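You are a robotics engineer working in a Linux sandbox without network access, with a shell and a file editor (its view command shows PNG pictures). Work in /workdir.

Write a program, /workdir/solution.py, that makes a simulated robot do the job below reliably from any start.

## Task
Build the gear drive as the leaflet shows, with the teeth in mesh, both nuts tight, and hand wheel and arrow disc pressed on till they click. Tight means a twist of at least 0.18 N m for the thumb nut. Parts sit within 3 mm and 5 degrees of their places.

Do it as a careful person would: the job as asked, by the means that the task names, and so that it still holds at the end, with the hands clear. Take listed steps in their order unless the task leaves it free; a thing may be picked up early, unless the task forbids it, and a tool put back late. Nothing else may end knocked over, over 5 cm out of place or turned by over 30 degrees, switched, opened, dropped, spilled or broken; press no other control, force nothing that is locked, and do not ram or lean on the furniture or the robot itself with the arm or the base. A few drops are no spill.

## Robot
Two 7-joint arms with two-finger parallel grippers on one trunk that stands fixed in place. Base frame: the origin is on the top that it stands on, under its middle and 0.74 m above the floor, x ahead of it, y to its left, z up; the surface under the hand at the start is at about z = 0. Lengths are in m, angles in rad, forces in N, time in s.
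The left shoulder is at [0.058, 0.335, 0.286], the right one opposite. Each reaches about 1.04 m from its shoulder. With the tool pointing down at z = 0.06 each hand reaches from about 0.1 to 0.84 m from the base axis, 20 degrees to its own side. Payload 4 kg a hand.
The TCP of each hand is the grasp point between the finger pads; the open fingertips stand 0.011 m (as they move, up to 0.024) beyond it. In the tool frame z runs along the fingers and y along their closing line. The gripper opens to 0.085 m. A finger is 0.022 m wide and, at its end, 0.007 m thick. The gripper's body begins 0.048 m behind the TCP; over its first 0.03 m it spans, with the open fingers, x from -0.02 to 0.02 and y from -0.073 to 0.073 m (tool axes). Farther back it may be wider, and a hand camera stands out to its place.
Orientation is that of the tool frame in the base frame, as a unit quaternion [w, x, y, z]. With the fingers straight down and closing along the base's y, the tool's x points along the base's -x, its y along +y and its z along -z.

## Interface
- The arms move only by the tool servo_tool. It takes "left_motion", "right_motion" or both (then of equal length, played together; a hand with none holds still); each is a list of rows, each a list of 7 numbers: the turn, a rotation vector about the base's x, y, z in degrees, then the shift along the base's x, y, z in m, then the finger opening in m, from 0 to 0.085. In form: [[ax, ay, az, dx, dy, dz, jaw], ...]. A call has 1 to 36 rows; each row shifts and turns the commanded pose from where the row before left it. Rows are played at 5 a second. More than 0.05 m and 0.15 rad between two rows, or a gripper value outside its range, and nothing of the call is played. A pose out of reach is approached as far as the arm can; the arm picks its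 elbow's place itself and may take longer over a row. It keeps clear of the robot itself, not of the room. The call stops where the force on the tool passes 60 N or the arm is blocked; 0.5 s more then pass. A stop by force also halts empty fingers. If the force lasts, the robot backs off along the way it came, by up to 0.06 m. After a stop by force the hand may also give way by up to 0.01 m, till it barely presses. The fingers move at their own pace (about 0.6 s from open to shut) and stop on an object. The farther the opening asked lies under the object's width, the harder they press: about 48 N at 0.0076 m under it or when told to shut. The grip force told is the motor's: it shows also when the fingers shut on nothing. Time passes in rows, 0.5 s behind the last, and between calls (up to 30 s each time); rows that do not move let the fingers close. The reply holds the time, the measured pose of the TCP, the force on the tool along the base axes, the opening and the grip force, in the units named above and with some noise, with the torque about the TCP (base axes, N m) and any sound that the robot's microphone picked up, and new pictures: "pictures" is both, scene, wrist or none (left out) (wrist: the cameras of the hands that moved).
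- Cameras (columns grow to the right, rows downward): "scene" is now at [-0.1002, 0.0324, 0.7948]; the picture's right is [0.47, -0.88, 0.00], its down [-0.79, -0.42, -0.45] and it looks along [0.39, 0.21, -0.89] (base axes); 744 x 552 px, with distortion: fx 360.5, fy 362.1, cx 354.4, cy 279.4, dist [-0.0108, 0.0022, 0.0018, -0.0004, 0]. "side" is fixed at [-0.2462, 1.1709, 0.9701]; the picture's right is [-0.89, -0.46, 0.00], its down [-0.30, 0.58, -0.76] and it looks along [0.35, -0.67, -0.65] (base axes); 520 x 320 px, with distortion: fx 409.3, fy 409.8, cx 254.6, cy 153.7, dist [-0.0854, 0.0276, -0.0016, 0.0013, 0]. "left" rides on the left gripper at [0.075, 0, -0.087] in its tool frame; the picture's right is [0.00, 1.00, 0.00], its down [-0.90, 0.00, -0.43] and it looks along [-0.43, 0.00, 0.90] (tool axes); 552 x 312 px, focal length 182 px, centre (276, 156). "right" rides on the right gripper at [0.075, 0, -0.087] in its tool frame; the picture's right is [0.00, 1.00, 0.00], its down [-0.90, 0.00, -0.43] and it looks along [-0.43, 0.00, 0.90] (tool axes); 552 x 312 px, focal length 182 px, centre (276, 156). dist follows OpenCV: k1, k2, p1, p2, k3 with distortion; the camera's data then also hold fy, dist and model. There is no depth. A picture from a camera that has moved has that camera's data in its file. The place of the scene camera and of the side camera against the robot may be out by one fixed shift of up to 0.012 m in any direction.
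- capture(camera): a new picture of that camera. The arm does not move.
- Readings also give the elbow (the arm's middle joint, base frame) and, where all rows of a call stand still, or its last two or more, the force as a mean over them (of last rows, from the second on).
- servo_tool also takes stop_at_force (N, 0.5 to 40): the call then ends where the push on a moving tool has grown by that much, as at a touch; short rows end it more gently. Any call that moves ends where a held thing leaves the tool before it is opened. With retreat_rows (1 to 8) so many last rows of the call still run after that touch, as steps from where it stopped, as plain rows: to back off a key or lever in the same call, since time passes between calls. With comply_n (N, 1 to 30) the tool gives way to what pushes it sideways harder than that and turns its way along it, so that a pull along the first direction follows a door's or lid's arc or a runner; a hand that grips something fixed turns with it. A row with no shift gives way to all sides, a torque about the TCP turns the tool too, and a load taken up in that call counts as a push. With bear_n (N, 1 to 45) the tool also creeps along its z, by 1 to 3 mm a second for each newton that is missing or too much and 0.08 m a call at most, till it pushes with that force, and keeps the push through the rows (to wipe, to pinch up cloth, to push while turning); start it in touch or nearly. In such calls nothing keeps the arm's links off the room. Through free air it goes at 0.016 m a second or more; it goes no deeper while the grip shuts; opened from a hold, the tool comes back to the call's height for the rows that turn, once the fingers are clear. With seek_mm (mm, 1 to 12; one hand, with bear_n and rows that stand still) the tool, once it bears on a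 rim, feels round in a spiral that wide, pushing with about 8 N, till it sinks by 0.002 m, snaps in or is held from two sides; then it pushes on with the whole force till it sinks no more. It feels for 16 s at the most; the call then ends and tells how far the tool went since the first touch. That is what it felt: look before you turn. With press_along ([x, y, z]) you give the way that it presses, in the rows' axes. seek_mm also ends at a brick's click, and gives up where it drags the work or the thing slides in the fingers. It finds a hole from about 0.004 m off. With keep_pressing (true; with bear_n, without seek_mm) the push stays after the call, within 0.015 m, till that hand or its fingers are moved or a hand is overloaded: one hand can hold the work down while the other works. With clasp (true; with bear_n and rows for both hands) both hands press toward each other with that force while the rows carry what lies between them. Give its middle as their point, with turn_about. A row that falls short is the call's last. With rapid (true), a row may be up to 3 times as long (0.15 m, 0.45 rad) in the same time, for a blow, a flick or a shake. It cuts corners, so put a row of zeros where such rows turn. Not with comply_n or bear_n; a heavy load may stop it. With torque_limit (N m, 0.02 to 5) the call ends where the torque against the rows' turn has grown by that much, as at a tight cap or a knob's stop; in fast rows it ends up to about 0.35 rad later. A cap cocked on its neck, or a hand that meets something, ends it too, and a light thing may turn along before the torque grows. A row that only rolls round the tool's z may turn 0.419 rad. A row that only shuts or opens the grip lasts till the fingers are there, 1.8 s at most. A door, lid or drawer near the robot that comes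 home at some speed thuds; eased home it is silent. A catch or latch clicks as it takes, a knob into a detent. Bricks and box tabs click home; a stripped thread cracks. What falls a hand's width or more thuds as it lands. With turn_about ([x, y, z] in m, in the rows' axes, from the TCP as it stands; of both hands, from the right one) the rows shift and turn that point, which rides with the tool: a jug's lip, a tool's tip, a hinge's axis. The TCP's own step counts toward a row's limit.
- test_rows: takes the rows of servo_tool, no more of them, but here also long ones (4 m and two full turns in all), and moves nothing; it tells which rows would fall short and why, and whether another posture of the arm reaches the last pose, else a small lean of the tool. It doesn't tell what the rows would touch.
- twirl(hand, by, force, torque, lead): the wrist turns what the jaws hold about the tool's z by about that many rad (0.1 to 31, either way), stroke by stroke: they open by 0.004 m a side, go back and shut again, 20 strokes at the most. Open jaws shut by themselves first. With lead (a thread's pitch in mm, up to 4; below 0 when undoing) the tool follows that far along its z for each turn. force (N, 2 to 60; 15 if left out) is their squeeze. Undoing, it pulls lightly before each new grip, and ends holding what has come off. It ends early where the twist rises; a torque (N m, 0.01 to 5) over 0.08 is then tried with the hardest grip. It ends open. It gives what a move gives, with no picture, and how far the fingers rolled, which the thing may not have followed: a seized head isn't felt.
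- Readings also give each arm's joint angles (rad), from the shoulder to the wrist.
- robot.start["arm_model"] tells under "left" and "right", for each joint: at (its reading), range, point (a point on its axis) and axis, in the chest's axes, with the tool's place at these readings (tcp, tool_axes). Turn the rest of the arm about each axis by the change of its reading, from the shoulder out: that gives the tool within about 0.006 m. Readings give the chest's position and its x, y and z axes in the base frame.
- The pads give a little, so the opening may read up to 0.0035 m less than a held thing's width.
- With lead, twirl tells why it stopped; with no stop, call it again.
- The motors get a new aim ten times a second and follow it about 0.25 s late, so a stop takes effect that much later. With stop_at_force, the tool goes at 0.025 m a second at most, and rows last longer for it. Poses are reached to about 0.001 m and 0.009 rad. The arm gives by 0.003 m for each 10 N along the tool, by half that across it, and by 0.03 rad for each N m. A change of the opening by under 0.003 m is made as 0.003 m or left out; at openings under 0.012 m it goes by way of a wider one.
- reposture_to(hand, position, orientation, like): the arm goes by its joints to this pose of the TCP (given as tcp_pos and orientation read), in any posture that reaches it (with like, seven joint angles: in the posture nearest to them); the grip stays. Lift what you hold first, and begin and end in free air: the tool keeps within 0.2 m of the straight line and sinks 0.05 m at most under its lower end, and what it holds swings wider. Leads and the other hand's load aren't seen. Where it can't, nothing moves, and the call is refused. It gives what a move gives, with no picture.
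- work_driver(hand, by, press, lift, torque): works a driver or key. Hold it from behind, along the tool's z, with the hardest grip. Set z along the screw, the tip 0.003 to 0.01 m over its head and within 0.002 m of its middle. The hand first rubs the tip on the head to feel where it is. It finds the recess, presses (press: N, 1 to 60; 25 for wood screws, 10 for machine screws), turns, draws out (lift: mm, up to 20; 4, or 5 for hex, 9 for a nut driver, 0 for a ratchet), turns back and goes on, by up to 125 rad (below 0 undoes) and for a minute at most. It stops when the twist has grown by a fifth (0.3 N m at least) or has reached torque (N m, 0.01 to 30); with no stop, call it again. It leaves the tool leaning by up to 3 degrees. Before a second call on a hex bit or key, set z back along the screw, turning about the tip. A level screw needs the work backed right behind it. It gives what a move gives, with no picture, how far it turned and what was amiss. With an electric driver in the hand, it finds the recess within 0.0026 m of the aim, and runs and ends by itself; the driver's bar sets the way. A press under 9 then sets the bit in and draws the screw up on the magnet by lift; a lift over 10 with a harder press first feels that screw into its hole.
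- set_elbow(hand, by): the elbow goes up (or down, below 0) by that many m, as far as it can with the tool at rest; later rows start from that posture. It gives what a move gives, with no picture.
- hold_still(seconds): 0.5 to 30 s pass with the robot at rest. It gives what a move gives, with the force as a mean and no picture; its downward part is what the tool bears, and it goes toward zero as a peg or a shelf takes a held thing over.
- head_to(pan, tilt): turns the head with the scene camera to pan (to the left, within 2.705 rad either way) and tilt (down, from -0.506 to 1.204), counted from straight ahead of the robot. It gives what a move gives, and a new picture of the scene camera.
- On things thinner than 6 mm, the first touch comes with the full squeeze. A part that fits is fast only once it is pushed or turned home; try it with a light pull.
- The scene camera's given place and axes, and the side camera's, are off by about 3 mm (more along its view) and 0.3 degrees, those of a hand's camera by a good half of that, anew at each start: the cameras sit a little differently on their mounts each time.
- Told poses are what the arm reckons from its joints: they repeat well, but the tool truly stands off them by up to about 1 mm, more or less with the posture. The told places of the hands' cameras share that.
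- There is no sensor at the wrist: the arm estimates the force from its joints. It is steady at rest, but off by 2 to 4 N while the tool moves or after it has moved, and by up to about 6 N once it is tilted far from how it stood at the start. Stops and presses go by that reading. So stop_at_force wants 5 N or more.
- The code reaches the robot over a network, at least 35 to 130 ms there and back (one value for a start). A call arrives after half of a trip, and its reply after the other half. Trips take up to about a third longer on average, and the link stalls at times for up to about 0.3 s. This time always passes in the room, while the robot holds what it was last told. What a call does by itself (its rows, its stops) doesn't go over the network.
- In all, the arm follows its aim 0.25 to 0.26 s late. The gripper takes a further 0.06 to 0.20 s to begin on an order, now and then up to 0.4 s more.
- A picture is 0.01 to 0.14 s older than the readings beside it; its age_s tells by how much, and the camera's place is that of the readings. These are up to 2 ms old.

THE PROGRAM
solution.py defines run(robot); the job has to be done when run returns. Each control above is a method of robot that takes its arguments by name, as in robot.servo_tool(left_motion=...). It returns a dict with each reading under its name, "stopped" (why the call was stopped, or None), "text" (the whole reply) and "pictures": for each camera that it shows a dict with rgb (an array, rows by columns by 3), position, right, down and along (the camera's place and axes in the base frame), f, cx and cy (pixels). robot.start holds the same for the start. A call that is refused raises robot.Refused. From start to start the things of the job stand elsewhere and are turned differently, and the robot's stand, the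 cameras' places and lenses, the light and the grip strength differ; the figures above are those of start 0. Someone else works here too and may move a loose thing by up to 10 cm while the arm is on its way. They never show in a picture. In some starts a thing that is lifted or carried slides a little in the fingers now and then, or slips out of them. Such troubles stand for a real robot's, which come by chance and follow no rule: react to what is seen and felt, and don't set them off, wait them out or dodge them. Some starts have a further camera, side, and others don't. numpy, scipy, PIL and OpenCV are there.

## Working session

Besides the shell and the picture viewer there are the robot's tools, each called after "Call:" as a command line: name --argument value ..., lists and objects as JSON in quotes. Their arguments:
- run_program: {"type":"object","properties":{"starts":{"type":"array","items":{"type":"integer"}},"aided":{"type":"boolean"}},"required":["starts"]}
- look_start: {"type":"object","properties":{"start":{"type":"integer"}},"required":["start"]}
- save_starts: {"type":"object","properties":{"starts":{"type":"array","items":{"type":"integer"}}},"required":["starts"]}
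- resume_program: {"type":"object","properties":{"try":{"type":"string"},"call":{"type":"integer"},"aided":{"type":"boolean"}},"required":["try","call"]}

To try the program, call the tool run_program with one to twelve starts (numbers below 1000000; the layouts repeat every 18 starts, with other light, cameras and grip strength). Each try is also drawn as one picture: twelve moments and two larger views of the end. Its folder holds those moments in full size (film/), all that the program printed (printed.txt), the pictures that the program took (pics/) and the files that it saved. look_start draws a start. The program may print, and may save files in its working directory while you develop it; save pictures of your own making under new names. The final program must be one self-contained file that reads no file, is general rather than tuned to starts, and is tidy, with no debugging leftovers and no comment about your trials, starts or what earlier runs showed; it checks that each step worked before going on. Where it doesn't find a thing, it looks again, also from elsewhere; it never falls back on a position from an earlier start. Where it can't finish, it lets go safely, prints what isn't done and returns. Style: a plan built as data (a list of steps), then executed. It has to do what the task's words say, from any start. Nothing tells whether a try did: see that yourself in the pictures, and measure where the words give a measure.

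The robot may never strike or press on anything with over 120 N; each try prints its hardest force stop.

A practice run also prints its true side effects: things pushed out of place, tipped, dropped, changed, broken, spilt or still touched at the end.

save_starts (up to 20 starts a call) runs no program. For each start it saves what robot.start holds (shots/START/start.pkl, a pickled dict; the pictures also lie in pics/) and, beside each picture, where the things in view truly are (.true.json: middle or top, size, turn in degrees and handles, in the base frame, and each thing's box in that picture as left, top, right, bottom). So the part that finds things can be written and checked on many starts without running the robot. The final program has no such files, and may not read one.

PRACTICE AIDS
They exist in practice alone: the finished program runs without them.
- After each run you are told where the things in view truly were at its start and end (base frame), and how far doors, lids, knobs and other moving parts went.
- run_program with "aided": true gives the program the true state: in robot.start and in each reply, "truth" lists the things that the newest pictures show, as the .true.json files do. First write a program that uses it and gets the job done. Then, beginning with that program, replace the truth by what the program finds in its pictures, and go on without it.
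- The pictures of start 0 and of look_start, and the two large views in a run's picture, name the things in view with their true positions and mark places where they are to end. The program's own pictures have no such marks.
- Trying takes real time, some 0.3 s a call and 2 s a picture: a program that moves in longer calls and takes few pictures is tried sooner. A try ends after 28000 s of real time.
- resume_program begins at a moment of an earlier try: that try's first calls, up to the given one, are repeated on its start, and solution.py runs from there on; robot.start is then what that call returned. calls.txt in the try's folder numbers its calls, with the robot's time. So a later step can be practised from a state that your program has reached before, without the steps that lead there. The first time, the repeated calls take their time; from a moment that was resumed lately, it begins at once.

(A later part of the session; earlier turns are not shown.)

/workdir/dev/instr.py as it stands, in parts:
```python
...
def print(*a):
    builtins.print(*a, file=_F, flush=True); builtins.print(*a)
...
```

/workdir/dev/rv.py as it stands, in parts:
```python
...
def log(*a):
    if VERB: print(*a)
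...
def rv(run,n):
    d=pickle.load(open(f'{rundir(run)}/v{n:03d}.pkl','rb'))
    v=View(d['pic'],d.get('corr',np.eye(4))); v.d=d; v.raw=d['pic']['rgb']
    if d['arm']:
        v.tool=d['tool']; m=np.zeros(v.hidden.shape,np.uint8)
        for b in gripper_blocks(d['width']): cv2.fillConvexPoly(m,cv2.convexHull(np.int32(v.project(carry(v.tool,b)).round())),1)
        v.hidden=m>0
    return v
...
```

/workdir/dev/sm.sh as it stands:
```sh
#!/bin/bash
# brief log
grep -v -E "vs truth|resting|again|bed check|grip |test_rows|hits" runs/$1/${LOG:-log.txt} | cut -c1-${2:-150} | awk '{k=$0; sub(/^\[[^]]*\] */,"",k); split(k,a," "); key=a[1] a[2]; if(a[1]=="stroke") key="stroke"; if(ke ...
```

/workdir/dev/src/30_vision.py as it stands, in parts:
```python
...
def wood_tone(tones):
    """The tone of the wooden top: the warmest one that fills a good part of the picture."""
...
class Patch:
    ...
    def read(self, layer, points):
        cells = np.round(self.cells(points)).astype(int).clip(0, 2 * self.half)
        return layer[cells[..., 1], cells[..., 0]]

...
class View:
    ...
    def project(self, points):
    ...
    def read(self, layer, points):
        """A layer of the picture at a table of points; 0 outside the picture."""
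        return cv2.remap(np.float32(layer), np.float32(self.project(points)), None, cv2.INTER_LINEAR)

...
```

```bash
cd /workdir && dev/sm.sh 021_start41 170 | sed -n '/BUILD/,$p' | head -150; grep tipped runs/021_start41/log.txt | cut -c1-220
```

```text
[  469 c251 p63] ######## BUILD
[  469 c251 p63] == mount the short spacer at +20 mm
[  500 c253 p63]    at left [ 99.7 229.2 163.7] [144.  20.] cost 2.54 room 0.035
[  500 c254 p64]    near [(0.93, 113, 220, 2), (0.9, 108, 219, 11), (0.88, 113, 221, 2), (0.84, 111, 220, 2)]
[  505 c256 p64]    at left [129.6 208.4 120. ] [144.  20.] cost 0.80 room 0.035
[  505 c257 p65]    attitude 0 likeness 0.90 share 0.68 low -2.6
[  505 c257 p65]    attitude 90 likeness 0.92 share 0.32 low -7.5
[  508 c259 p65]    at left [126.7 202.6  57.9] [126.  30.] cost 1.05 room 0.035
[  519 c266 p67]    at left [238.1  39.1  89.6] [10.5 29.9] cost 0.45 room 0.035
[  524 c269 p68]    lowered gap -0.2 [-0.2  0.2]
[  527 c272 p69]    inspect [ 0.1 -0.  -0.6] -0.0 share 0.82 0.90
[  527 c272 p69] == mount the tall spacer at +60 mm
[  527 c272 p69]    elbow left [0.712, 0.696, -1.117, 2.192, 1.162, 1.295, 0.403]
[  560 c275 p69]    at left [310.4 -58.6 140. ] [18.  0.] cost 0.15 room 0.035
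[  560 c276 p70]    near [(0.73, 250, -74, 2), (0.69, 336, -95, 2), (0.69, 253, -85, 11), (0.68, 319, -94, 2), (0.62, 313, -94, 2)]
[  565 c278 p70]    at left [229.3 -82.7 120. ] [18. 20.] cost 0.80 room 0.035
[  565 c279 p71]    attitude 1 likeness 0.89 share 0.79 low -0.5
[  565 c279 p71]    attitude 91 likeness 0.73 share 0.40 low -3.5
[  568 c281 p71]    at left [249.7 -75.5  63. ] [18.1  0. ] cost 0.00 room 0.035
[  576 c288 p73]    at left [205.   33.   83.8] [10.5 -0.1] cost 0.02 room 0.035
[  582 c291 p74]    lowered gap -0.5 [-0.4 -0.2]
[  584 c294 p75]    inspect [0.  0.1 0.1] 0.0 share 0.54 0.93
[  584 c294 p75] == mount the red pinion at -60 mm
[  617 c296 p75]    at left [ 298.6 -153.6  159. ] [18.  0.] cost 0.15 room 0.035
[  617 c297 p76]    near [(0.95, 236, -169, 21), (0.65, 228, -168, 2), (0.58, 217, -169, 21)]
[  624 c299 p76]    at left [ 214. -167.  120.] [ 0. 20.] cost 0.85 room 0.035
[  624 c300 p77]    attitude 0 likeness 0.65 share 0.23 low 0.3
[  624 c300 p77]    attitude 108 likeness 0.94 share 0.52 low -0.8
[  624 c300 p77]    another way
[  628 c303 p77]    at left [ 303.1 -167.1  155.7] [0. 0.] cost 0.13 room 0.035
[  628 c304 p78]    near [(0.92, 236, -168, 21), (0.58, 220, -164, 21)]
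[  635 c306 p78]    at left [ 214.1 -166.8  120. ] [ 0. 20.] cost 0.80 room 0.035
[  635 c307 p79]    attitude 1 likeness 0.66 share 0.21 low 1.7
[  635 c307 p79]    attitude 108 likeness 0.95 share 0.48 low -0.5
[  638 c309 p79]    at left [ 212.6 -176.6   61.6] [23.6  5. ] cost 15.17 room 0.035
mount the red pinion at -60 mm: the fingers met something beside the red pinion
[  643 c312 p80] == mount the red pinion at -60 mm
[  646 c315 p80]    at left [ 300.  -146.2  156.1] [18.  0.] cost 0.15 room 0.035
[  646 c316 p81]    near [(0.89, 235, -167, 21), (0.66, 228, -167, 2), (0.57, 228, -177, 21)]
[  654 c318 p81]    at left [ 213.1 -165.2  120. ] [ 0. 20.] cost 0.85 room 0.035
[  654 c319 p82]    attitude 1 likeness 0.66 share 0.21 low -0.3
[  654 c319 p82]    attitude 107 likeness 0.92 share 0.50 low -0.6
[  657 c321 p82]    at left [ 211.7 -175.1   61.3] [24.6  5. ] cost 13.17 room 0.035
mount the red pinion at -60 mm: the fingers met something beside the red pinion
[  662 c324 p83] == mount the red pinion at -60 mm
[  665 c327 p83]    at left [ 298.9 -144.2  155.7] [18.  0.] cost 0.15 room 0.035
[  665 c328 p84]    near [(0.89, 235, -167, 21), (0.58, 219, -163, 21)]
[  673 c330 p84]    at left [ 213.4 -164.8  120. ] [ 0. 20.] cost 0.85 room 0.035
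[  673 c331 p85]    attitude 2 likeness 0.66 share 0.21 low -1.3
[  673 c331 p85]    attitude 108 likeness 0.92 share 0.48 low -0.9
[  676 c333 p85]    at left [ 211.5 -175.4   68.1] [24.4  5. ] cost 14.07 room 0.035
[  684 c339 p87]    another way
[  688 c341 p87]    at left [ 107.9 -147.1   74. ] [380.2 -65. ] cost -0.10 room 0.035
[  694 c345 p88]    elbow left [0.272, 1.354, -1.187, 1.674, 0.056, 0.841, 1.723]
[  700 c348 p88]    at left [ 164.3 -129.6  137.5] [18.  0.] cost 0.14 room 0.035
[  700 c349 p89]    near [(0.89, 109, -146, 2), (0.63, 101, -152, 21)]
[  709 c351 p89]    at left [  88.9 -154.2  120. ] [18. 20.] cost 0.80 room 0.035
[  709 c352 p90]    attitude 1 likeness 0.94 share 0.44 low -1.0
[  709 c352 p90]    attitude 108 likeness 0.62 share 0.21 low -1.7
[  712 c354 p90]    at left [ 109.4 -147.1   76.1] [376.8   0. ] cost 0.00 room 0.035
[  722 c361 p92]    at left [322.6  55.1  87.2] [11.6 -0.1] cost 0.03 room 0.035
[  726 c364 p93]    lowered gap -1.0 [ 0.1 -0. ]
[  729 c367 p94]    inspect [-0.1 -0.1 -0.9] 0.1 share 0.55 0.99
[  729 c367 p94] == mount the yellow double gear at -20 mm
[  762 c369 p94]    at left [491.7 -13.7 159. ] [18.  0.] cost 0.15 room 0.035
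[  762 c370 p95]    near [(0.97, 427, -32, 21), (0.88, 428, -31, 2), (0.86, 427, -31, 2), (0.54, 425, -31, 29), (0.52, 429, -32, 29)]
[  768 c372 p95]    at left [407.2 -38.9 120. ] [18. 20.] cost 0.80 room 0.035
[  768 c373 p96]    attitude 2 likeness 0.80 share 0.31 low 3.8
[  768 c373 p96]    attitude 88 likeness 0.51 share 0.23 low -3.9
[  768 c373 p96]    attitude 180 likeness 0.90 share 0.77 low 0.2
[  773 c375 p96]    at left [408.9 -53.   52.9] [49. 45.] cost 12.91 room 0.035
[  780 c380 p98]    another way
[  784 c382 p98]    at left [134.5 -77.3  61.6] [-12.7 -65. ] cost 4.96 room 0.035
[  801 c389 p99]    unwinding left [-0.309, 0.387, 1.285, 1.679, -0.375, 1.361, 0.426]
[  811 c392 p99]    heard thud, thud, thud
[  811 c392 p99]    at right [ 57.5 -74.3 137.4] [180.   0.] cost 0.32 room 0.035
[  811 c393 p100]    near [(0.97, 148, -80, 2)]
[  818 c395 p100]    at right [170.6 -79.4 120. ] [180.  20.] cost 0.80 room 0.035
[  818 c396 p101]    attitude 0 likeness 0.99 share 0.83 low -0.5
[  818 c396 p101]    attitude 87 likeness 0.52 share 0.24 low -11.9
[  818 c396 p101]    attitude 178 likeness 0.95 share 0.48 low -3.7
[  822 c398 p101]    at right [149.5 -80.2  56.1] [179.   0.] cost 0.06 room 0.035
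[  831 c405 p103]    at right [284.4  48.1  83.3] [-162.4   -0.1] cost 0.17 room 0.035
[  837 c408 p104]    lowered gap 0.1 [ 0.5 -0.1]
[  840 c411 p105]    inspect [-0.1  0.2  0.8] 0.1 share 0.73 0.92
[  840 c411 p105] == mount the short spacer at -20 mm
[  873 c415 p105]    at left [353.6 517.3 148.9] [252.   0.] cost 0.14 room 0.035
[  873 c416 p106]    near [(0.78, 361, 591, 11), (0.67, 341, 617, 11)]
[  877 c418 p106]    at left [367.4 611.1 120. ] [252.  20.] cost 0.80 room 0.035
[  877 c419 p107]    attitude 0 likeness 0.59 share 0.16 low 6.7
[  877 c419 p107]    attitude 90 likeness 0.79 share 0.26 low 8.1
[  877 c419 p107]    another way
[  893 c425 p107]    at right [350.9 539.1 120. ] [252. -45.] cost 3.37 room 0.035
[  893 c426 p108]    near []
[  900 c428 p108]    at right [165.4  -4.4 148.8] [252.   0.] cost 0.13 room 0.035
[  900 c429 p109]    near [(0.63, 249, 76, 2), (0.55, 247, 73, 11), (0.53, 208, 66, 11)]
[  905 c431 p109]    at right [197.4  82.2 120. ] [252.  20.] cost 0.80 room 0.035
[  905 c432 p110]    attitude 0 likeness 0.44 share 0.49 low 1.0
[  905 c432 p110]    attitude 90 likeness 0.59 share 0.48 low -3.5
[  905 c432 p110]    another way
[  909 c435 p110]    at right [168.8   4.1 138.4] [252.   0.] cost 0.13 room 0.035
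[  909 c436 p111]    near [(0.58, 189, 61, 11), (0.56, 192, 62, 11), (0.51, 208, 65, 11), (0.49, 248, 73, 11), (0.43, 189, 67, 2), (0.42, 190, 67, 2)]
[  913 c438 p111]    at right [196.1  89.  120. ] [252.  20.] cost 0.80 room 0.035
[  913 c439 p112]    attitude 1 likeness 0.46 share 0.46 low 2.5
[  913 c439 p112]    attitude 90 likeness 0.61 share 0.51 low -1.6
[  919 c441 p112]    at right [192.3  52.8  59.7] [100.9  15. ] cost 20.64 room 0.035
mount the short spacer at -20 mm: the fingers met something beside the short spacer
[  924 c444 p113] == mount the short spacer at -20 mm
[  938 c449 p113]    at left [167.6   7.8 144.8] [252.   0.] cost 0.14 room 0.035
[  938 c450 p114]    near [(0.67, 246, 73, 2), (0.61, 189, 61, 11), (0.58, 190, 62, 11), (0.51, 209, 66, 11), (0.46, 189, 67, 2), (0.42, 209, 70, 2)]
[  942 c452 p114]    at left [202.   86.6 120. ] [234.  20.] cost 0.85 room 0.035
[  942 c453 p115]    attitude 0 likeness 0.50 share 0.41 low 0.2
[  942 c453 p115]    attitude 89 likeness 0.63 share 0.52 low -5.7
[  942 c453 p115]    elbow left [-0.129, 0.489, -1.028, 2.365, 0.168, 0.445, -1.916]
[  948 c456 p115]    at left [189.7  67.9  60.7] [198.   0.] cost 18.09 room 0.035
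mount the short spacer at -20 mm: the fingers met something beside the short spacer
[  952 c459 p116] == mount the short spacer at -20 mm
[  956 c462 p116]    at left [125.4  47.4 137.7] [198.   0.] cost 0.13 room 0.035
[  956 c463 p117]    near [(0.61, 190, 61, 11), (0.59, 191, 62, 11), (0.51, 208, 65, 11), (0.48, 189, 67, 2), (0.46, 189, 68, 2), (0.42, 240, 74, 2)]
[  960 c465 p117]    at left [210.3  75.1 120. ] [198.  20.] cost 0.80 room 0.035
[  960 c466 p118]    attitude 0 likeness 0.50 share 0.39 low 2.1
[  960 c466 p118]    attitude 89 likeness 0.62 share 0.64 low -0.7
[  965 c468 p118]    at left [193.7  46.8  60. ] [100.2  25. ] cost 21.17 room 0.035
mount the short spacer at -20 mm: the fingers met something beside the short spacer
[  969 c471 p119] == mount the short spacer at -20 mm
[  972 c474 p119]    at left [168.7 135.6 145.6] [108.   0.] cost 0.15 room 0.035
[  972 c475 p120]    near [(0.63, 188, 60, 11), (0.61, 247, 75, 2), (0.6, 308, 82, 11), (0.52, 208, 65, 11), (0.47, 190, 67, 2), (0.41, 209, 70, 2)]
[  972 c475 p120]    elbow left [0.047, 0.23, -1.152, 2.388, 0.342, 0.691, -0.204]
[  978 c478 p120]    at left [197.   48.1 120. ] [108.  20.] cost 0.80 room 0.035
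[  978 c479 p121]    attitude 0 likeness 0.50 share 0.36 low 0.4
[  978 c479 p121]    attitude 90 likeness 0.63 share 0.49 low -0.8
[  981 c481 p121]    at left [195.   38.8  59.5] [100.5  25. ] cost 21.86 room 0.035
mount the short spacer at -20 mm: the fingers met something beside the short spacer
[  984 c484 p122] == mount the short spacer at -20 mm
[  988 c487 p122]    at left [168.3 135.3 145.6] [108.   0.] cost 0.15 room 0.035
[  988 c488 p123]    near [(0.62, 189, 60, 11), (0.6, 308, 82, 11), (0.58, 244, 67, 11), (0.54, 244, 72, 2), (0.5, 208, 65, 11), (0.49, 190, 66, 2)]
[  992 c490 p123]    at left [196.8  47.4 120. ] [108.  20.] cost 0.80 room 0.035
[  992 c491 p124]    attitude 0 likeness 0.51 share 0.40 low 1.3
[  992 c491 p124]    attitude 90 likeness 0.63 share 0.51 low 0.5
[  999 c493 p124]    at left [188.6  70.6  64.5] [280.   5.] cost 24.97 room 0.035
mount the short spacer at -20 mm: the fingers met something beside the short spacer
[ 1004 c496 p125] == mount the short spacer at -20 mm
[ 1019 c501 p125]    at right [170.1 125.4 146.9] [108.   0.] cost 0.14 room 0.035
[ 1019 c502 p126]    near [(0.61, 241, 69, 11), (0.57, 311, 82, 11), (0.53, 189, 62, 11), (0.44, 311, 89, 2), (0.41, 189, 68, 2)]
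[ 1023 c504 p126]    at right [198.8  41.3 120. ] [108.  20.] cost 0.80 room 0.035
[ 1023 c505 p127]    attitude 0 likeness 0.45 share 0.44 low -6.2
[ 1023 c505 p127]    attitude 91 likeness 0.60 share 0.52 low -1.2
[ 1026 c507 p127]    at right [193.8  49.2  60.1] [101.  15.] cost 23.13 room 0.035
mount the short spacer at -20 mm: the fingers met something beside the short spacer
[ 1030 c510 p128] == mount the short spacer at -20 mm
[   85 c43 p13]    tipped {'name': 'black arrow disc', 'centre': [0.324, -0.093, 0.021], 'size': [0.042, 0.042, 0.012], 'yaw': 1.0, 'tilt': 90, 'foot_top_z': [-0.008, 0.05]}
[  126 c69 p19]    tipped {'name': 'orange hand wheel', 'centre': [0.43, -0.112, 0.024], 'size': [0.048, 0.048, 0.03], 'yaw': 179.0, 'tilt': 90, 'foot_top_z': [-0.005, 0.052]}
[  207 c112 p30]    tipped {'name': 'thumb nut', 'centre': [0.591, 0.268, 0.013], 'size': [0.026, 0.026, 0.015], 'yaw': -4.0, 'tilt': 90, 'foot_top_z': [-0.005, 0.031]}
[  239 c136 p36]    tipped {'name': 'blue gear', 'centre': [0.525, 0.339, 0.027], 'size': [0.054, 0.054, 0.029], 'yaw': 180.0, 'tilt': 90, 'foot_top_z': [-0.01, 0.065]}
[  301 c173 p45]    tipped {'name': 'yellow double gear', 'centre': [0.428, -0.031, 0.01], 'size': [0.054, 0.054, 0.019], 'yaw': -143.0, 'tilt': 180, 'foot_top_z': [0.0, 0.019]}
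[  342 c199 p51]    tipped {'name': 'red pinion', 'centre': [0.215, -0.176, 0.012], 'size': [0.034, 0.034, 0.049], 'yaw': 101.0, 'tilt': 108, 'foot_top_z': [-0.019, 0.042]}
```

```bash
cd /workdir && grep tipped runs/021_start29/log.txt | cut -c1-220; sed -n '/BUILD/,$p' runs/021_start29/log.txt | sed -n '/mount the blue/,$p' | head -60 | cut -c1-200
```

```text
[   89 c62 p13]    tipped {'name': 'black arrow disc', 'centre': [0.585, -0.227, 0.006], 'size': [0.042, 0.042, 0.012], 'yaw': 135.0, 'tilt': 180, 'foot_top_z': [0.0, 0.012]}
[  133 c88 p19]    tipped {'name': 'orange hand wheel', 'centre': [0.175, 0.173, 0.008], 'size': [0.048, 0.048, 0.03], 'yaw': -93.0, 'tilt': 153, 'foot_top_z': [-0.019, 0.034]}
[  166 c112 p25]    tipped {'name': 'thumb nut', 'centre': [0.446, 0.172, 0.008], 'size': [0.026, 0.026, 0.015], 'yaw': 151.0, 'tilt': 0, 'foot_top_z': [0.0, 0.015]}
[  237 c154 p36]    tipped {'name': 'blue gear', 'centre': [0.314, -0.333, 0.013], 'size': [0.054, 0.054, 0.029], 'yaw': 173.0, 'tilt': 140, 'foot_top_z': [-0.022, 0.048]}
[  290 c182 p42]    tipped {'name': 'green double gear', 'centre': [0.16, -0.085, 0.01], 'size': [0.054, 0.054, 0.019], 'yaw': 145.0, 'tilt': 180, 'foot_top_z': [0.0, 0.019]}
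[  339 c210 p48]    tipped {'name': 'yellow double gear', 'centre': [0.539, 0.393, 0.01], 'size': [0.054, 0.054, 0.019], 'yaw': -108.0, 'tilt': 180, 'foot_top_z': [0.0, 0.019]}
[  958 c474 p116] == mount the blue gear at +60 mm
[  958 c474 p116]    hits 0.6 [(0.82, 312, -346), (0.82, 315, -348), (0.65, 327, -355)]
[  991 c476 p116]    at left [ 248.7 -325.3  166.9] [162.   0.] cost 0.16 room 0.035
[  991 c477 p117]    near []
[  991 c477 p117]    hits 0.6 [(0.82, 312, -346), (0.82, 315, -348), (0.65, 327, -355)]
[ 1031 c480 p117]    unwinding left [-0.321, 0.387, 1.272, 1.676, -0.377, 1.365, 0.428]
[ 1035 c484 p120]    leaflet [510.  74.] -0.28647889756541184
[ 1035 c484 p120]    hits 0.55 [(0.82, 312, -346), (0.82, 317, -348), (0.65, 327, -355)]
[ 1075 c487 p120]    at left [ 248.7 -325.3  166.9] [162.   0.] cost 0.36 room 0.035
[ 1075 c488 p121]    near []
[ 1096 c491 p121]    at left [ 90.3 569.9 272.5] [162.   0.] cost 0.13 room 0.035
[ 1096 c492 p122]    hits 0.6 [(0.82, 312, -346), (0.82, 317, -348), (0.65, 327, -355)]
[ 1128 c494 p122]    at left [340.3 519.9 272.5] [162.   0.] cost 0.13 room 0.035
[ 1128 c495 p123]    hits 0.6 [(0.82, 312, -346), (0.82, 317, -348), (0.65, 327, -355)]
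[ 1162 c497 p123]    at left [320.3 169.9 272.5] [162.   0.] cost 0.13 room 0.035
[ 1162 c498 p124]    hits 0.6 [(0.82, 312, -346), (0.82, 317, -348), (0.65, 327, -355)]
[ 1192 c500 p124]    at left [ 90.3 169.9 272.5] [162.   0.] cost 0.13 room 0.035
[ 1192 c501 p125]    hits 0.6 [(0.82, 312, -346), (0.82, 317, -348), (0.65, 327, -355)]
[ 1230 c505 p125]    at right [ 131.4 -489.9  272.5] [108.   0.] cost 0.14 room 0.035
[ 1230 c506 p126]    hits 0.6 [(0.82, 312, -346), (0.82, 317, -348), (0.75, 309, -347), (0.73, 294, -343), (0.7, 314, -326)]
[ 1262 c508 p126]    at right [ 381.4 -439.9  272.5] [108.   0.] cost 0.13 room 0.035
[ 1262 c509 p127]    hits 0.6 [(0.82, 312, -346), (0.82, 317, -348), (0.75, 309, -347), (0.73, 294, -343), (0.7, 314, -326)]
[ 1295 c511 p127]    at right [361.4 -89.9 272.5] [108.   0.] cost 0.13 room 0.035
[ 1295 c512 p128]    hits 0.6 [(0.82, 312, -346), (0.82, 317, -348), (0.75, 309, -347), (0.73, 294, -343), (0.7, 314, -326)]
[ 1326 c514 p128]    at right [131.4 -89.9 272.5] [108.   0.] cost 0.13 room 0.035
[ 1326 c515 p129]    hits 0.6 [(0.82, 312, -346), (0.82, 317, -348), (0.75, 309, -347), (0.73, 294, -343), (0.7, 314, -326)]
[ 1326 c515 p129]    hits 0.35 [(0.82, 312, -346), (0.82, 317, -348), (0.75, 309, -347), (0.73, 294, -343), (0.7, 314, -326)]
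[ 1326 c515 p129]    hits 0.35 [(0.82, 312, -346), (0.82, 317, -348), (0.75, 309, -347), (0.73, 294, -343), (0.7, 314, -326)]
mount the blue gear at +60 mm: the blue gear is nowhere to be seen
[ 1326 c515 p129] == mount the blue gear at +60 mm
[ 1326 c515 p129]    hits 0.6 [(0.82, 312, -346), (0.82, 317, -348), (0.75, 309, -347), (0.73, 294, -343), (0.7, 314, -326)]
[ 1326 c515 p129]    hits 0.6 [(0.82, 312, -346), (0.82, 317, -348), (0.75, 309, -347), (0.73, 294, -343), (0.7, 314, -326)]
[ 1359 c520 p132]    leaflet [510.  74.] -0.28647889756541184
[ 1359 c520 p132]    hits 0.55 [(0.82, 312, -346), (0.82, 315, -348), (0.65, 327, -355)]
[ 1400 c523 p132]    at left [ 248.7 -325.3  166.9] [162.   0.] cost 0.36 room 0.035
[ 1400 c524 p133]    near []
[ 1419 c527 p133]    at left [ 90.3 569.9 272.5] [162.   0.] cost 0.13 room 0.035
[ 1419 c528 p134]    hits 0.6 [(0.82, 312, -346), (0.82, 315, -348), (0.65, 327, -355)]
[ 1450 c530 p134]    at left [340.3 519.9 272.5] [162.   0.] cost 0.13 room 0.035
[ 1450 c531 p135]    hits 0.6 [(0.82, 312, -346), (0.82, 315, -348), (0.65, 327, -355)]
[ 1481 c533 p135]    at left [320.3 169.9 272.5] [162.   0.] cost 0.13 room 0.035
[ 1481 c534 p136]    hits 0.6 [(0.82, 312, -346), (0.82, 315, -348), (0.65, 327, -355)]
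[ 1511 c536 p136]    at left [ 90.3 169.9 272.5] [162.   0.] cost 0.13 room 0.035
[ 1511 c537 p137]    hits 0.6 [(0.82, 312, -346), (0.82, 315, -348), (0.65, 327, -355)]
[ 1549 c541 p137]    at right [ 131.4 -489.9  272.5] [108.   0.] cost 0.14 room 0.035
[ 1549 c542 p138]    hits 0.6 [(0.82, 312, -346), (0.82, 315, -348), (0.75, 296, -341), (0.75, 306, -337), (0.73, 315, -326)]
[ 1579 c544 p138]    at right [ 381.4 -439.9  272.5] [108.   0.] cost 0.13 room 0.035
[ 1579 c545 p139]    hits 0.6 [(0.82, 312, -346), (0.82, 315, -348), (0.75, 296, -341), (0.75, 306, -337), (0.73, 315, -326)]
[ 1612 c547 p139]    at right [361.4 -89.9 272.5] [108.   0.] cost 0.13 room 0.035
[ 1612 c548 p140]    hits 0.6 [(0.82, 312, -346), (0.82, 315, -348), (0.75, 296, -341), (0.75, 306, -337), (0.73, 315, -326)]
[ 1644 c550 p140]    at right [131.4 -89.9 272.5] [108.   0.] cost 0.13 room 0.035
[ 1644 c551 p141]    hits 0.6 [(0.82, 312, -346), (0.82, 315, -348), (0.75, 296, -341), (0.75, 306, -337), (0.73, 315, -326)]
[ 1644 c551 p141]    hits 0.35 [(0.82, 312, -346), (0.82, 315, -348), (0.75, 296, -341), (0.75, 306, -337), (0.73, 315, -326)]
[ 1644 c551 p141]    hits 0.35 [(0.82, 312, -346), (0.82, 315, -348), (0.75, 296, -341), (0.75, 306, -337), (0.73, 315, -326)]
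mount the blue gear at +60 mm: the blue gear is nowhere to be seen
[ 1644 c551 p141] == mount the blue gear at +60 mm
[ 1644 c551 p141]    hits 0.6 [(0.82, 312, -346), (0.82, 315, -348), (0.75, 296, -341), (0.75, 306, -337), (0.73, 315, -326)]
[ 1644 c551 p141]    hits 0.6 [(0.82, 312, -346), (0.82, 315, -348), (0.75, 296, -341), (0.75, 306, -337), (0.73, 315, -326)]
[ 1680 c556 p144]    leaflet [510.  76.] -0.28647889756541184
[ 1680 c556 p144]    hits 0.55 [(0.82, 315, -348), (0.82, 312, -346), (0.65, 329, -349)]
```

```bash
cd /workdir && cat dev/show.py && cat > tmp/a.py <<'E'
exec(open('dev/rv.py').read())
exec(open('dev/show.py').read()) if 0 else None
v=rv('021_start29',117)
cv2.imwrite('tmp/a.png',cv2.resize(v.raw[...,::-1],None,fx=2,fy=2,interpolation=cv2.INTER_CUBIC))
p=v.project(np.array([0.314,-0.333,0.02])); print(p)
x,y=np.int32(p)
for dx in range(-15,16,5):
    print([ [k for k in v.colours if v.colours[k][y+dy,x+dx]][0] for dy in range(-15,16,5)], v.raw[y,x+dx])
light=np.log(v.rgb+10); tone=np.dstack([light[...,0]-light[...,1],light[...,2]-light[...,1],light.mean(2)]); w=wood_tone(tone[::3,::3].reshape(-1,3)); print(w,tone[y,x]-w)
E
python tmp/a.py
```

```text
import numpy as np
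PAL=dict(wood=(90,140,190),grey=(128,128,128),tray=(140,140,40),cloth=(255,255,0),blue=(255,0,0),green=(0,200,0),red=(0,0,255),yellow=(0,255,255),orange=(0,128,255),white=(255,255,255),black=(0,0,0))
def classes(v):
    im=np.zeros(v.rgb.shape,np.uint8)
    for k,c in PAL.items(): im[v.colours[k]]=c
    return im
[264.4  79.1]
['wood', 'wood', 'wood', 'grey', 'wood', 'wood', 'wood'] [185 163 174]
['wood', 'wood', 'grey', 'tray', 'tray', 'grey', 'tray'] [ 75 106 162]
['wood', 'tray', 'grey', 'grey', 'grey', 'grey', 'grey'] [208 254 255]
['tray', 'grey', 'grey', 'grey', 'grey', 'grey', 'tray'] [214 255 255]
['grey', 'grey', 'grey', 'grey', 'grey', 'grey', 'grey'] [210 252 252]
['grey', 'grey', 'grey', 'grey', 'tray', 'tray', 'tray'] [216 255 255]
['grey', 'grey', 'grey', 'grey', 'grey', 'tray', 'tray'] [213 255 255]
[ 0.13 -0.16  4.51] [-0.3   0.16  1.02]
```

View /workdir/tmp/a.png

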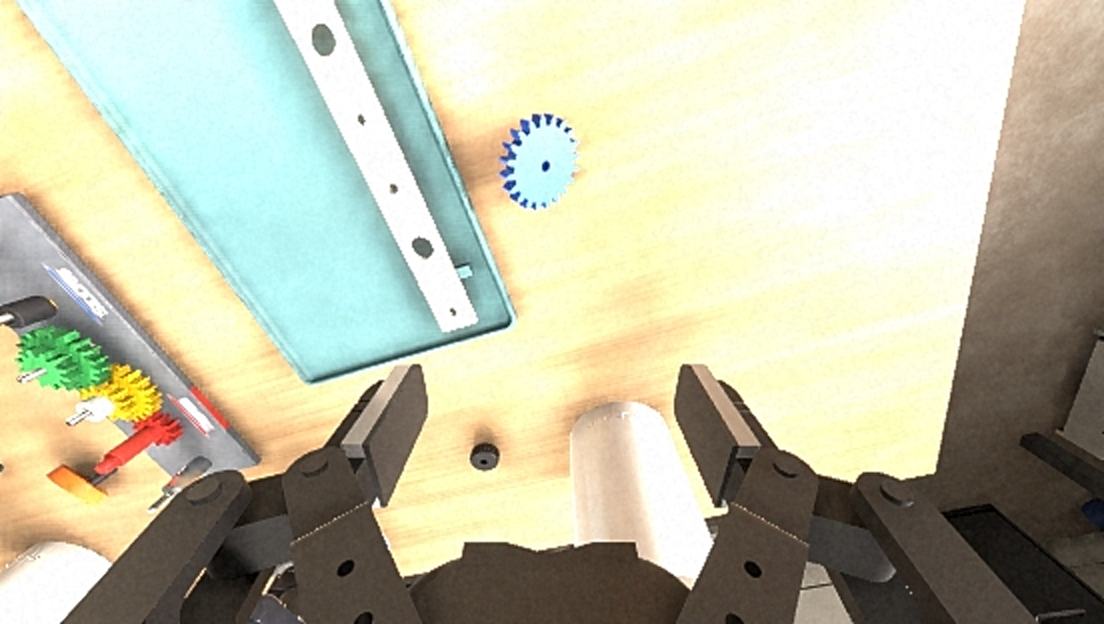

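```bash
cd /workdir && cat dev/track.py; python dev/track.py 021_start41 "short spacer" wheel nut blue disc | cut -c1-200 | head -60; tail -30 runs/021_start41/printed.txt | cut -c1-300
```

```text
import sys,pickle,glob,numpy as np
run=sys.argv[1]; pat=sys.argv[2:] ; last={}
for f in sorted(glob.glob(f'/workdir/runs/{run}/v*.pkl')):
    d=pickle.load(open(f,'rb'))
    for t in d['truth']:
        if any(p in t['name'] for p in pat):
            cur=(*np.round(np.array(t['centre'])*1000).astype(int).tolist(),t['yaw'],t['tilt'])
            if last.get(t['name'])!=cur: print(f[-7:-4],d['who'][-2:],t['name'][:30],cur)
            last[t['name']]=cur
001 ['scene'] blue gear (415, 202, 20, -90.0, 0)
001 ['scene'] short spacer (196, 204, 5, -15.0, 0)
001 ['scene'] short spacer (113, 222, 5, -145.0, 0)
001 ['scene'] thumb nut (229, -222, 13, -54.0, 0)
001 ['scene'] thumb nut (143, -338, 8, -99.0, 0)
001 ['scene'] orange hand wheel (443, -224, 20, -60.0, 0)
001 ['scene'] black arrow disc (299, -220, 11, -41.0, 0)
002 ['survey', '<genexpr>'] short spacer (196, 204, 5, -15.0, 0)
002 ['survey', '<genexpr>'] short spacer (113, 222, 5, -145.0, 0)
002 ['survey', '<genexpr>'] thumb nut (229, -222, 13, -54.0, 0)
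002 ['survey', '<genexpr>'] thumb nut (143, -338, 8, -99.0, 0)
003 ['survey', '<genexpr>'] short spacer (196, 204, 5, -15.0, 0)
003 ['survey', '<genexpr>'] short spacer (113, 222, 5, -145.0, 0)
003 ['survey', '<genexpr>'] thumb nut (229, -222, 13, -54.0, 0)
003 ['survey', '<genexpr>'] thumb nut (143, -338, 8, -99.0, 0)
004 ['find_bed', 'look_at'] short spacer (196, 204, 5, -15.0, 0)
004 ['find_bed', 'look_at'] short spacer (113, 222, 5, -145.0, 0)
004 ['find_bed', 'look_at'] thumb nut (229, -222, 13, -54.0, 0)
004 ['find_bed', 'look_at'] thumb nut (143, -338, 8, -99.0, 0)
005 ['calibrate', 'look_at'] short spacer (196, 204, 5, -15.0, 0)
005 ['calibrate', 'look_at'] short spacer (113, 222, 5, -145.0, 0)
005 ['calibrate', 'look_at'] thumb nut (229, -222, 13, -54.0, 0)
005 ['calibrate', 'look_at'] thumb nut (143, -338, 8, -99.0, 0)
006 ['calibrate', 'look_at'] short spacer (196, 204, 5, -15.0, 0)
006 ['calibrate', 'look_at'] short spacer (113, 222, 5, -145.0, 0)
006 ['calibrate', 'look_at'] thumb nut (229, -222, 13, -54.0, 0)
006 ['calibrate', 'look_at'] thumb nut (143, -338, 8, -99.0, 0)
007 ['calibrate', 'look_at'] short spacer (196, 204, 5, -15.0, 0)
007 ['calibrate', 'look_at'] short spacer (113, 222, 5, -145.0, 0)
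007 ['calibrate', 'look_at'] thumb nut (229, -222, 13, -54.0, 0)
007 ['calibrate', 'look_at'] thumb nut (143, -338, 8, -99.0, 0)
008 ['calibrate', 'look_at'] short spacer (196, 204, 5, -15.0, 0)
008 ['calibrate', 'look_at'] short spacer (113, 222, 5, -145.0, 0)
008 ['calibrate', 'look_at'] thumb nut (229, -222, 13, -54.0, 0)
008 ['calibrate', 'look_at'] thumb nut (143, -338, 8, -99.0, 0)
009 ['find', 'look_at'] short spacer (196, 204, 5, -15.0, 0)
009 ['find', 'look_at'] short spacer (113, 222, 5, -145.0, 0)
009 ['find', 'look_at'] thumb nut (229, -222, 13, -54.0, 0)
009 ['find', 'look_at'] thumb nut (143, -338, 8, -99.0, 0)
010 ['_run', 'take'] short spacer (196, 204, 5, -15.0, 0)
010 ['_run', 'take'] short spacer (113, 222, 5, -145.0, 0)
010 ['_run', 'take'] thumb nut (229, -222, 13, -54.0, 0)
010 ['_run', 'take'] thumb nut (143, -338, 8, -99.0, 0)
011 ['take', 'grasp'] short spacer (196, 204, 5, -15.0, 0)
011 ['take', 'grasp'] short spacer (113, 222, 5, -145.0, 0)
011 ['take', 'grasp'] thumb nut (229, -222, 13, -54.0, 0)
011 ['take', 'grasp'] thumb nut (143, -338, 8, -99.0, 0)
011 ['take', 'grasp'] black arrow disc (300, -220, 11, -40.0, 0)
012 ['_run', 'look_at'] short spacer (196, 204, 5, -15.0, 0)
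012 ['_run', 'look_at'] short spacer (113, 222, 5, -145.0, 0)
012 ['_run', 'look_at'] thumb nut (229, -222, 13, -54.0, 0)
012 ['_run', 'look_at'] thumb nut (143, -338, 8, -99.0, 0)
012 ['_run', 'look_at'] black arrow disc (324, -93, 21, 1.0, 90)
013 ['_run', 'look_at'] short spacer (196, 204, 5, -15.0, 0)
013 ['_run', 'look_at'] short spacer (113, 222, 5, -145.0, 0)
013 ['_run', 'look_at'] thumb nut (229, -222, 13, -54.0, 0)
013 ['_run', 'look_at'] thumb nut (143, -338, 8, -99.0, 0)
014 ['_run', 'look_at'] short spacer (196, 204, 5, -15.0, 0)
014 ['_run', 'look_at'] short spacer (113, 222, 5, -145.0, 0)
014 ['_run', 'look_at'] thumb nut (229, -222, 13, -54.0, 0)
the left arm was stopped on its way (stopped in row 20 (left hand): the held thing left the tool; the commanded pose is now the measured one)
the right arm cannot get there
the right arm cannot get there
mount the red pinion at -60 mm: the fingers met something beside the red pinion
mount the red pinion at -60 mm: the fingers met something beside the red pinion
mount the short spacer at -20 mm: the fingers met something beside the short spacer
mount the short spacer at -20 mm: the fingers met something beside the short spacer
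mount the short spacer at -20 mm: the fingers met something beside the short spacer
mount the short spacer at -20 mm: the fingers met something beside the short spacer
mount the short spacer at -20 mm: the fingers met something beside the short spacer
mount the short spacer at -20 mm: the fingers met something beside the short spacer
mount the short spacer at -20 mm: the fingers met something beside the short spacer
mount the short spacer at -20 mm: the fingers met something beside the short spacer
12 leftTraceback (most recent call last):
  File "/workdir/dev/track.py", line 8, in <module>
    if last.get(t['name'])!=cur: print(f[-7:-4],d['who'][-2:],t['name'][:30],cur)
                                 ~~~~~^^^^^^^^^^^^^^^^^^^^^^^^^^^^^^^^^^^^^^^^^^^
BrokenPipeError: [Errno 32] Broken pipe
```

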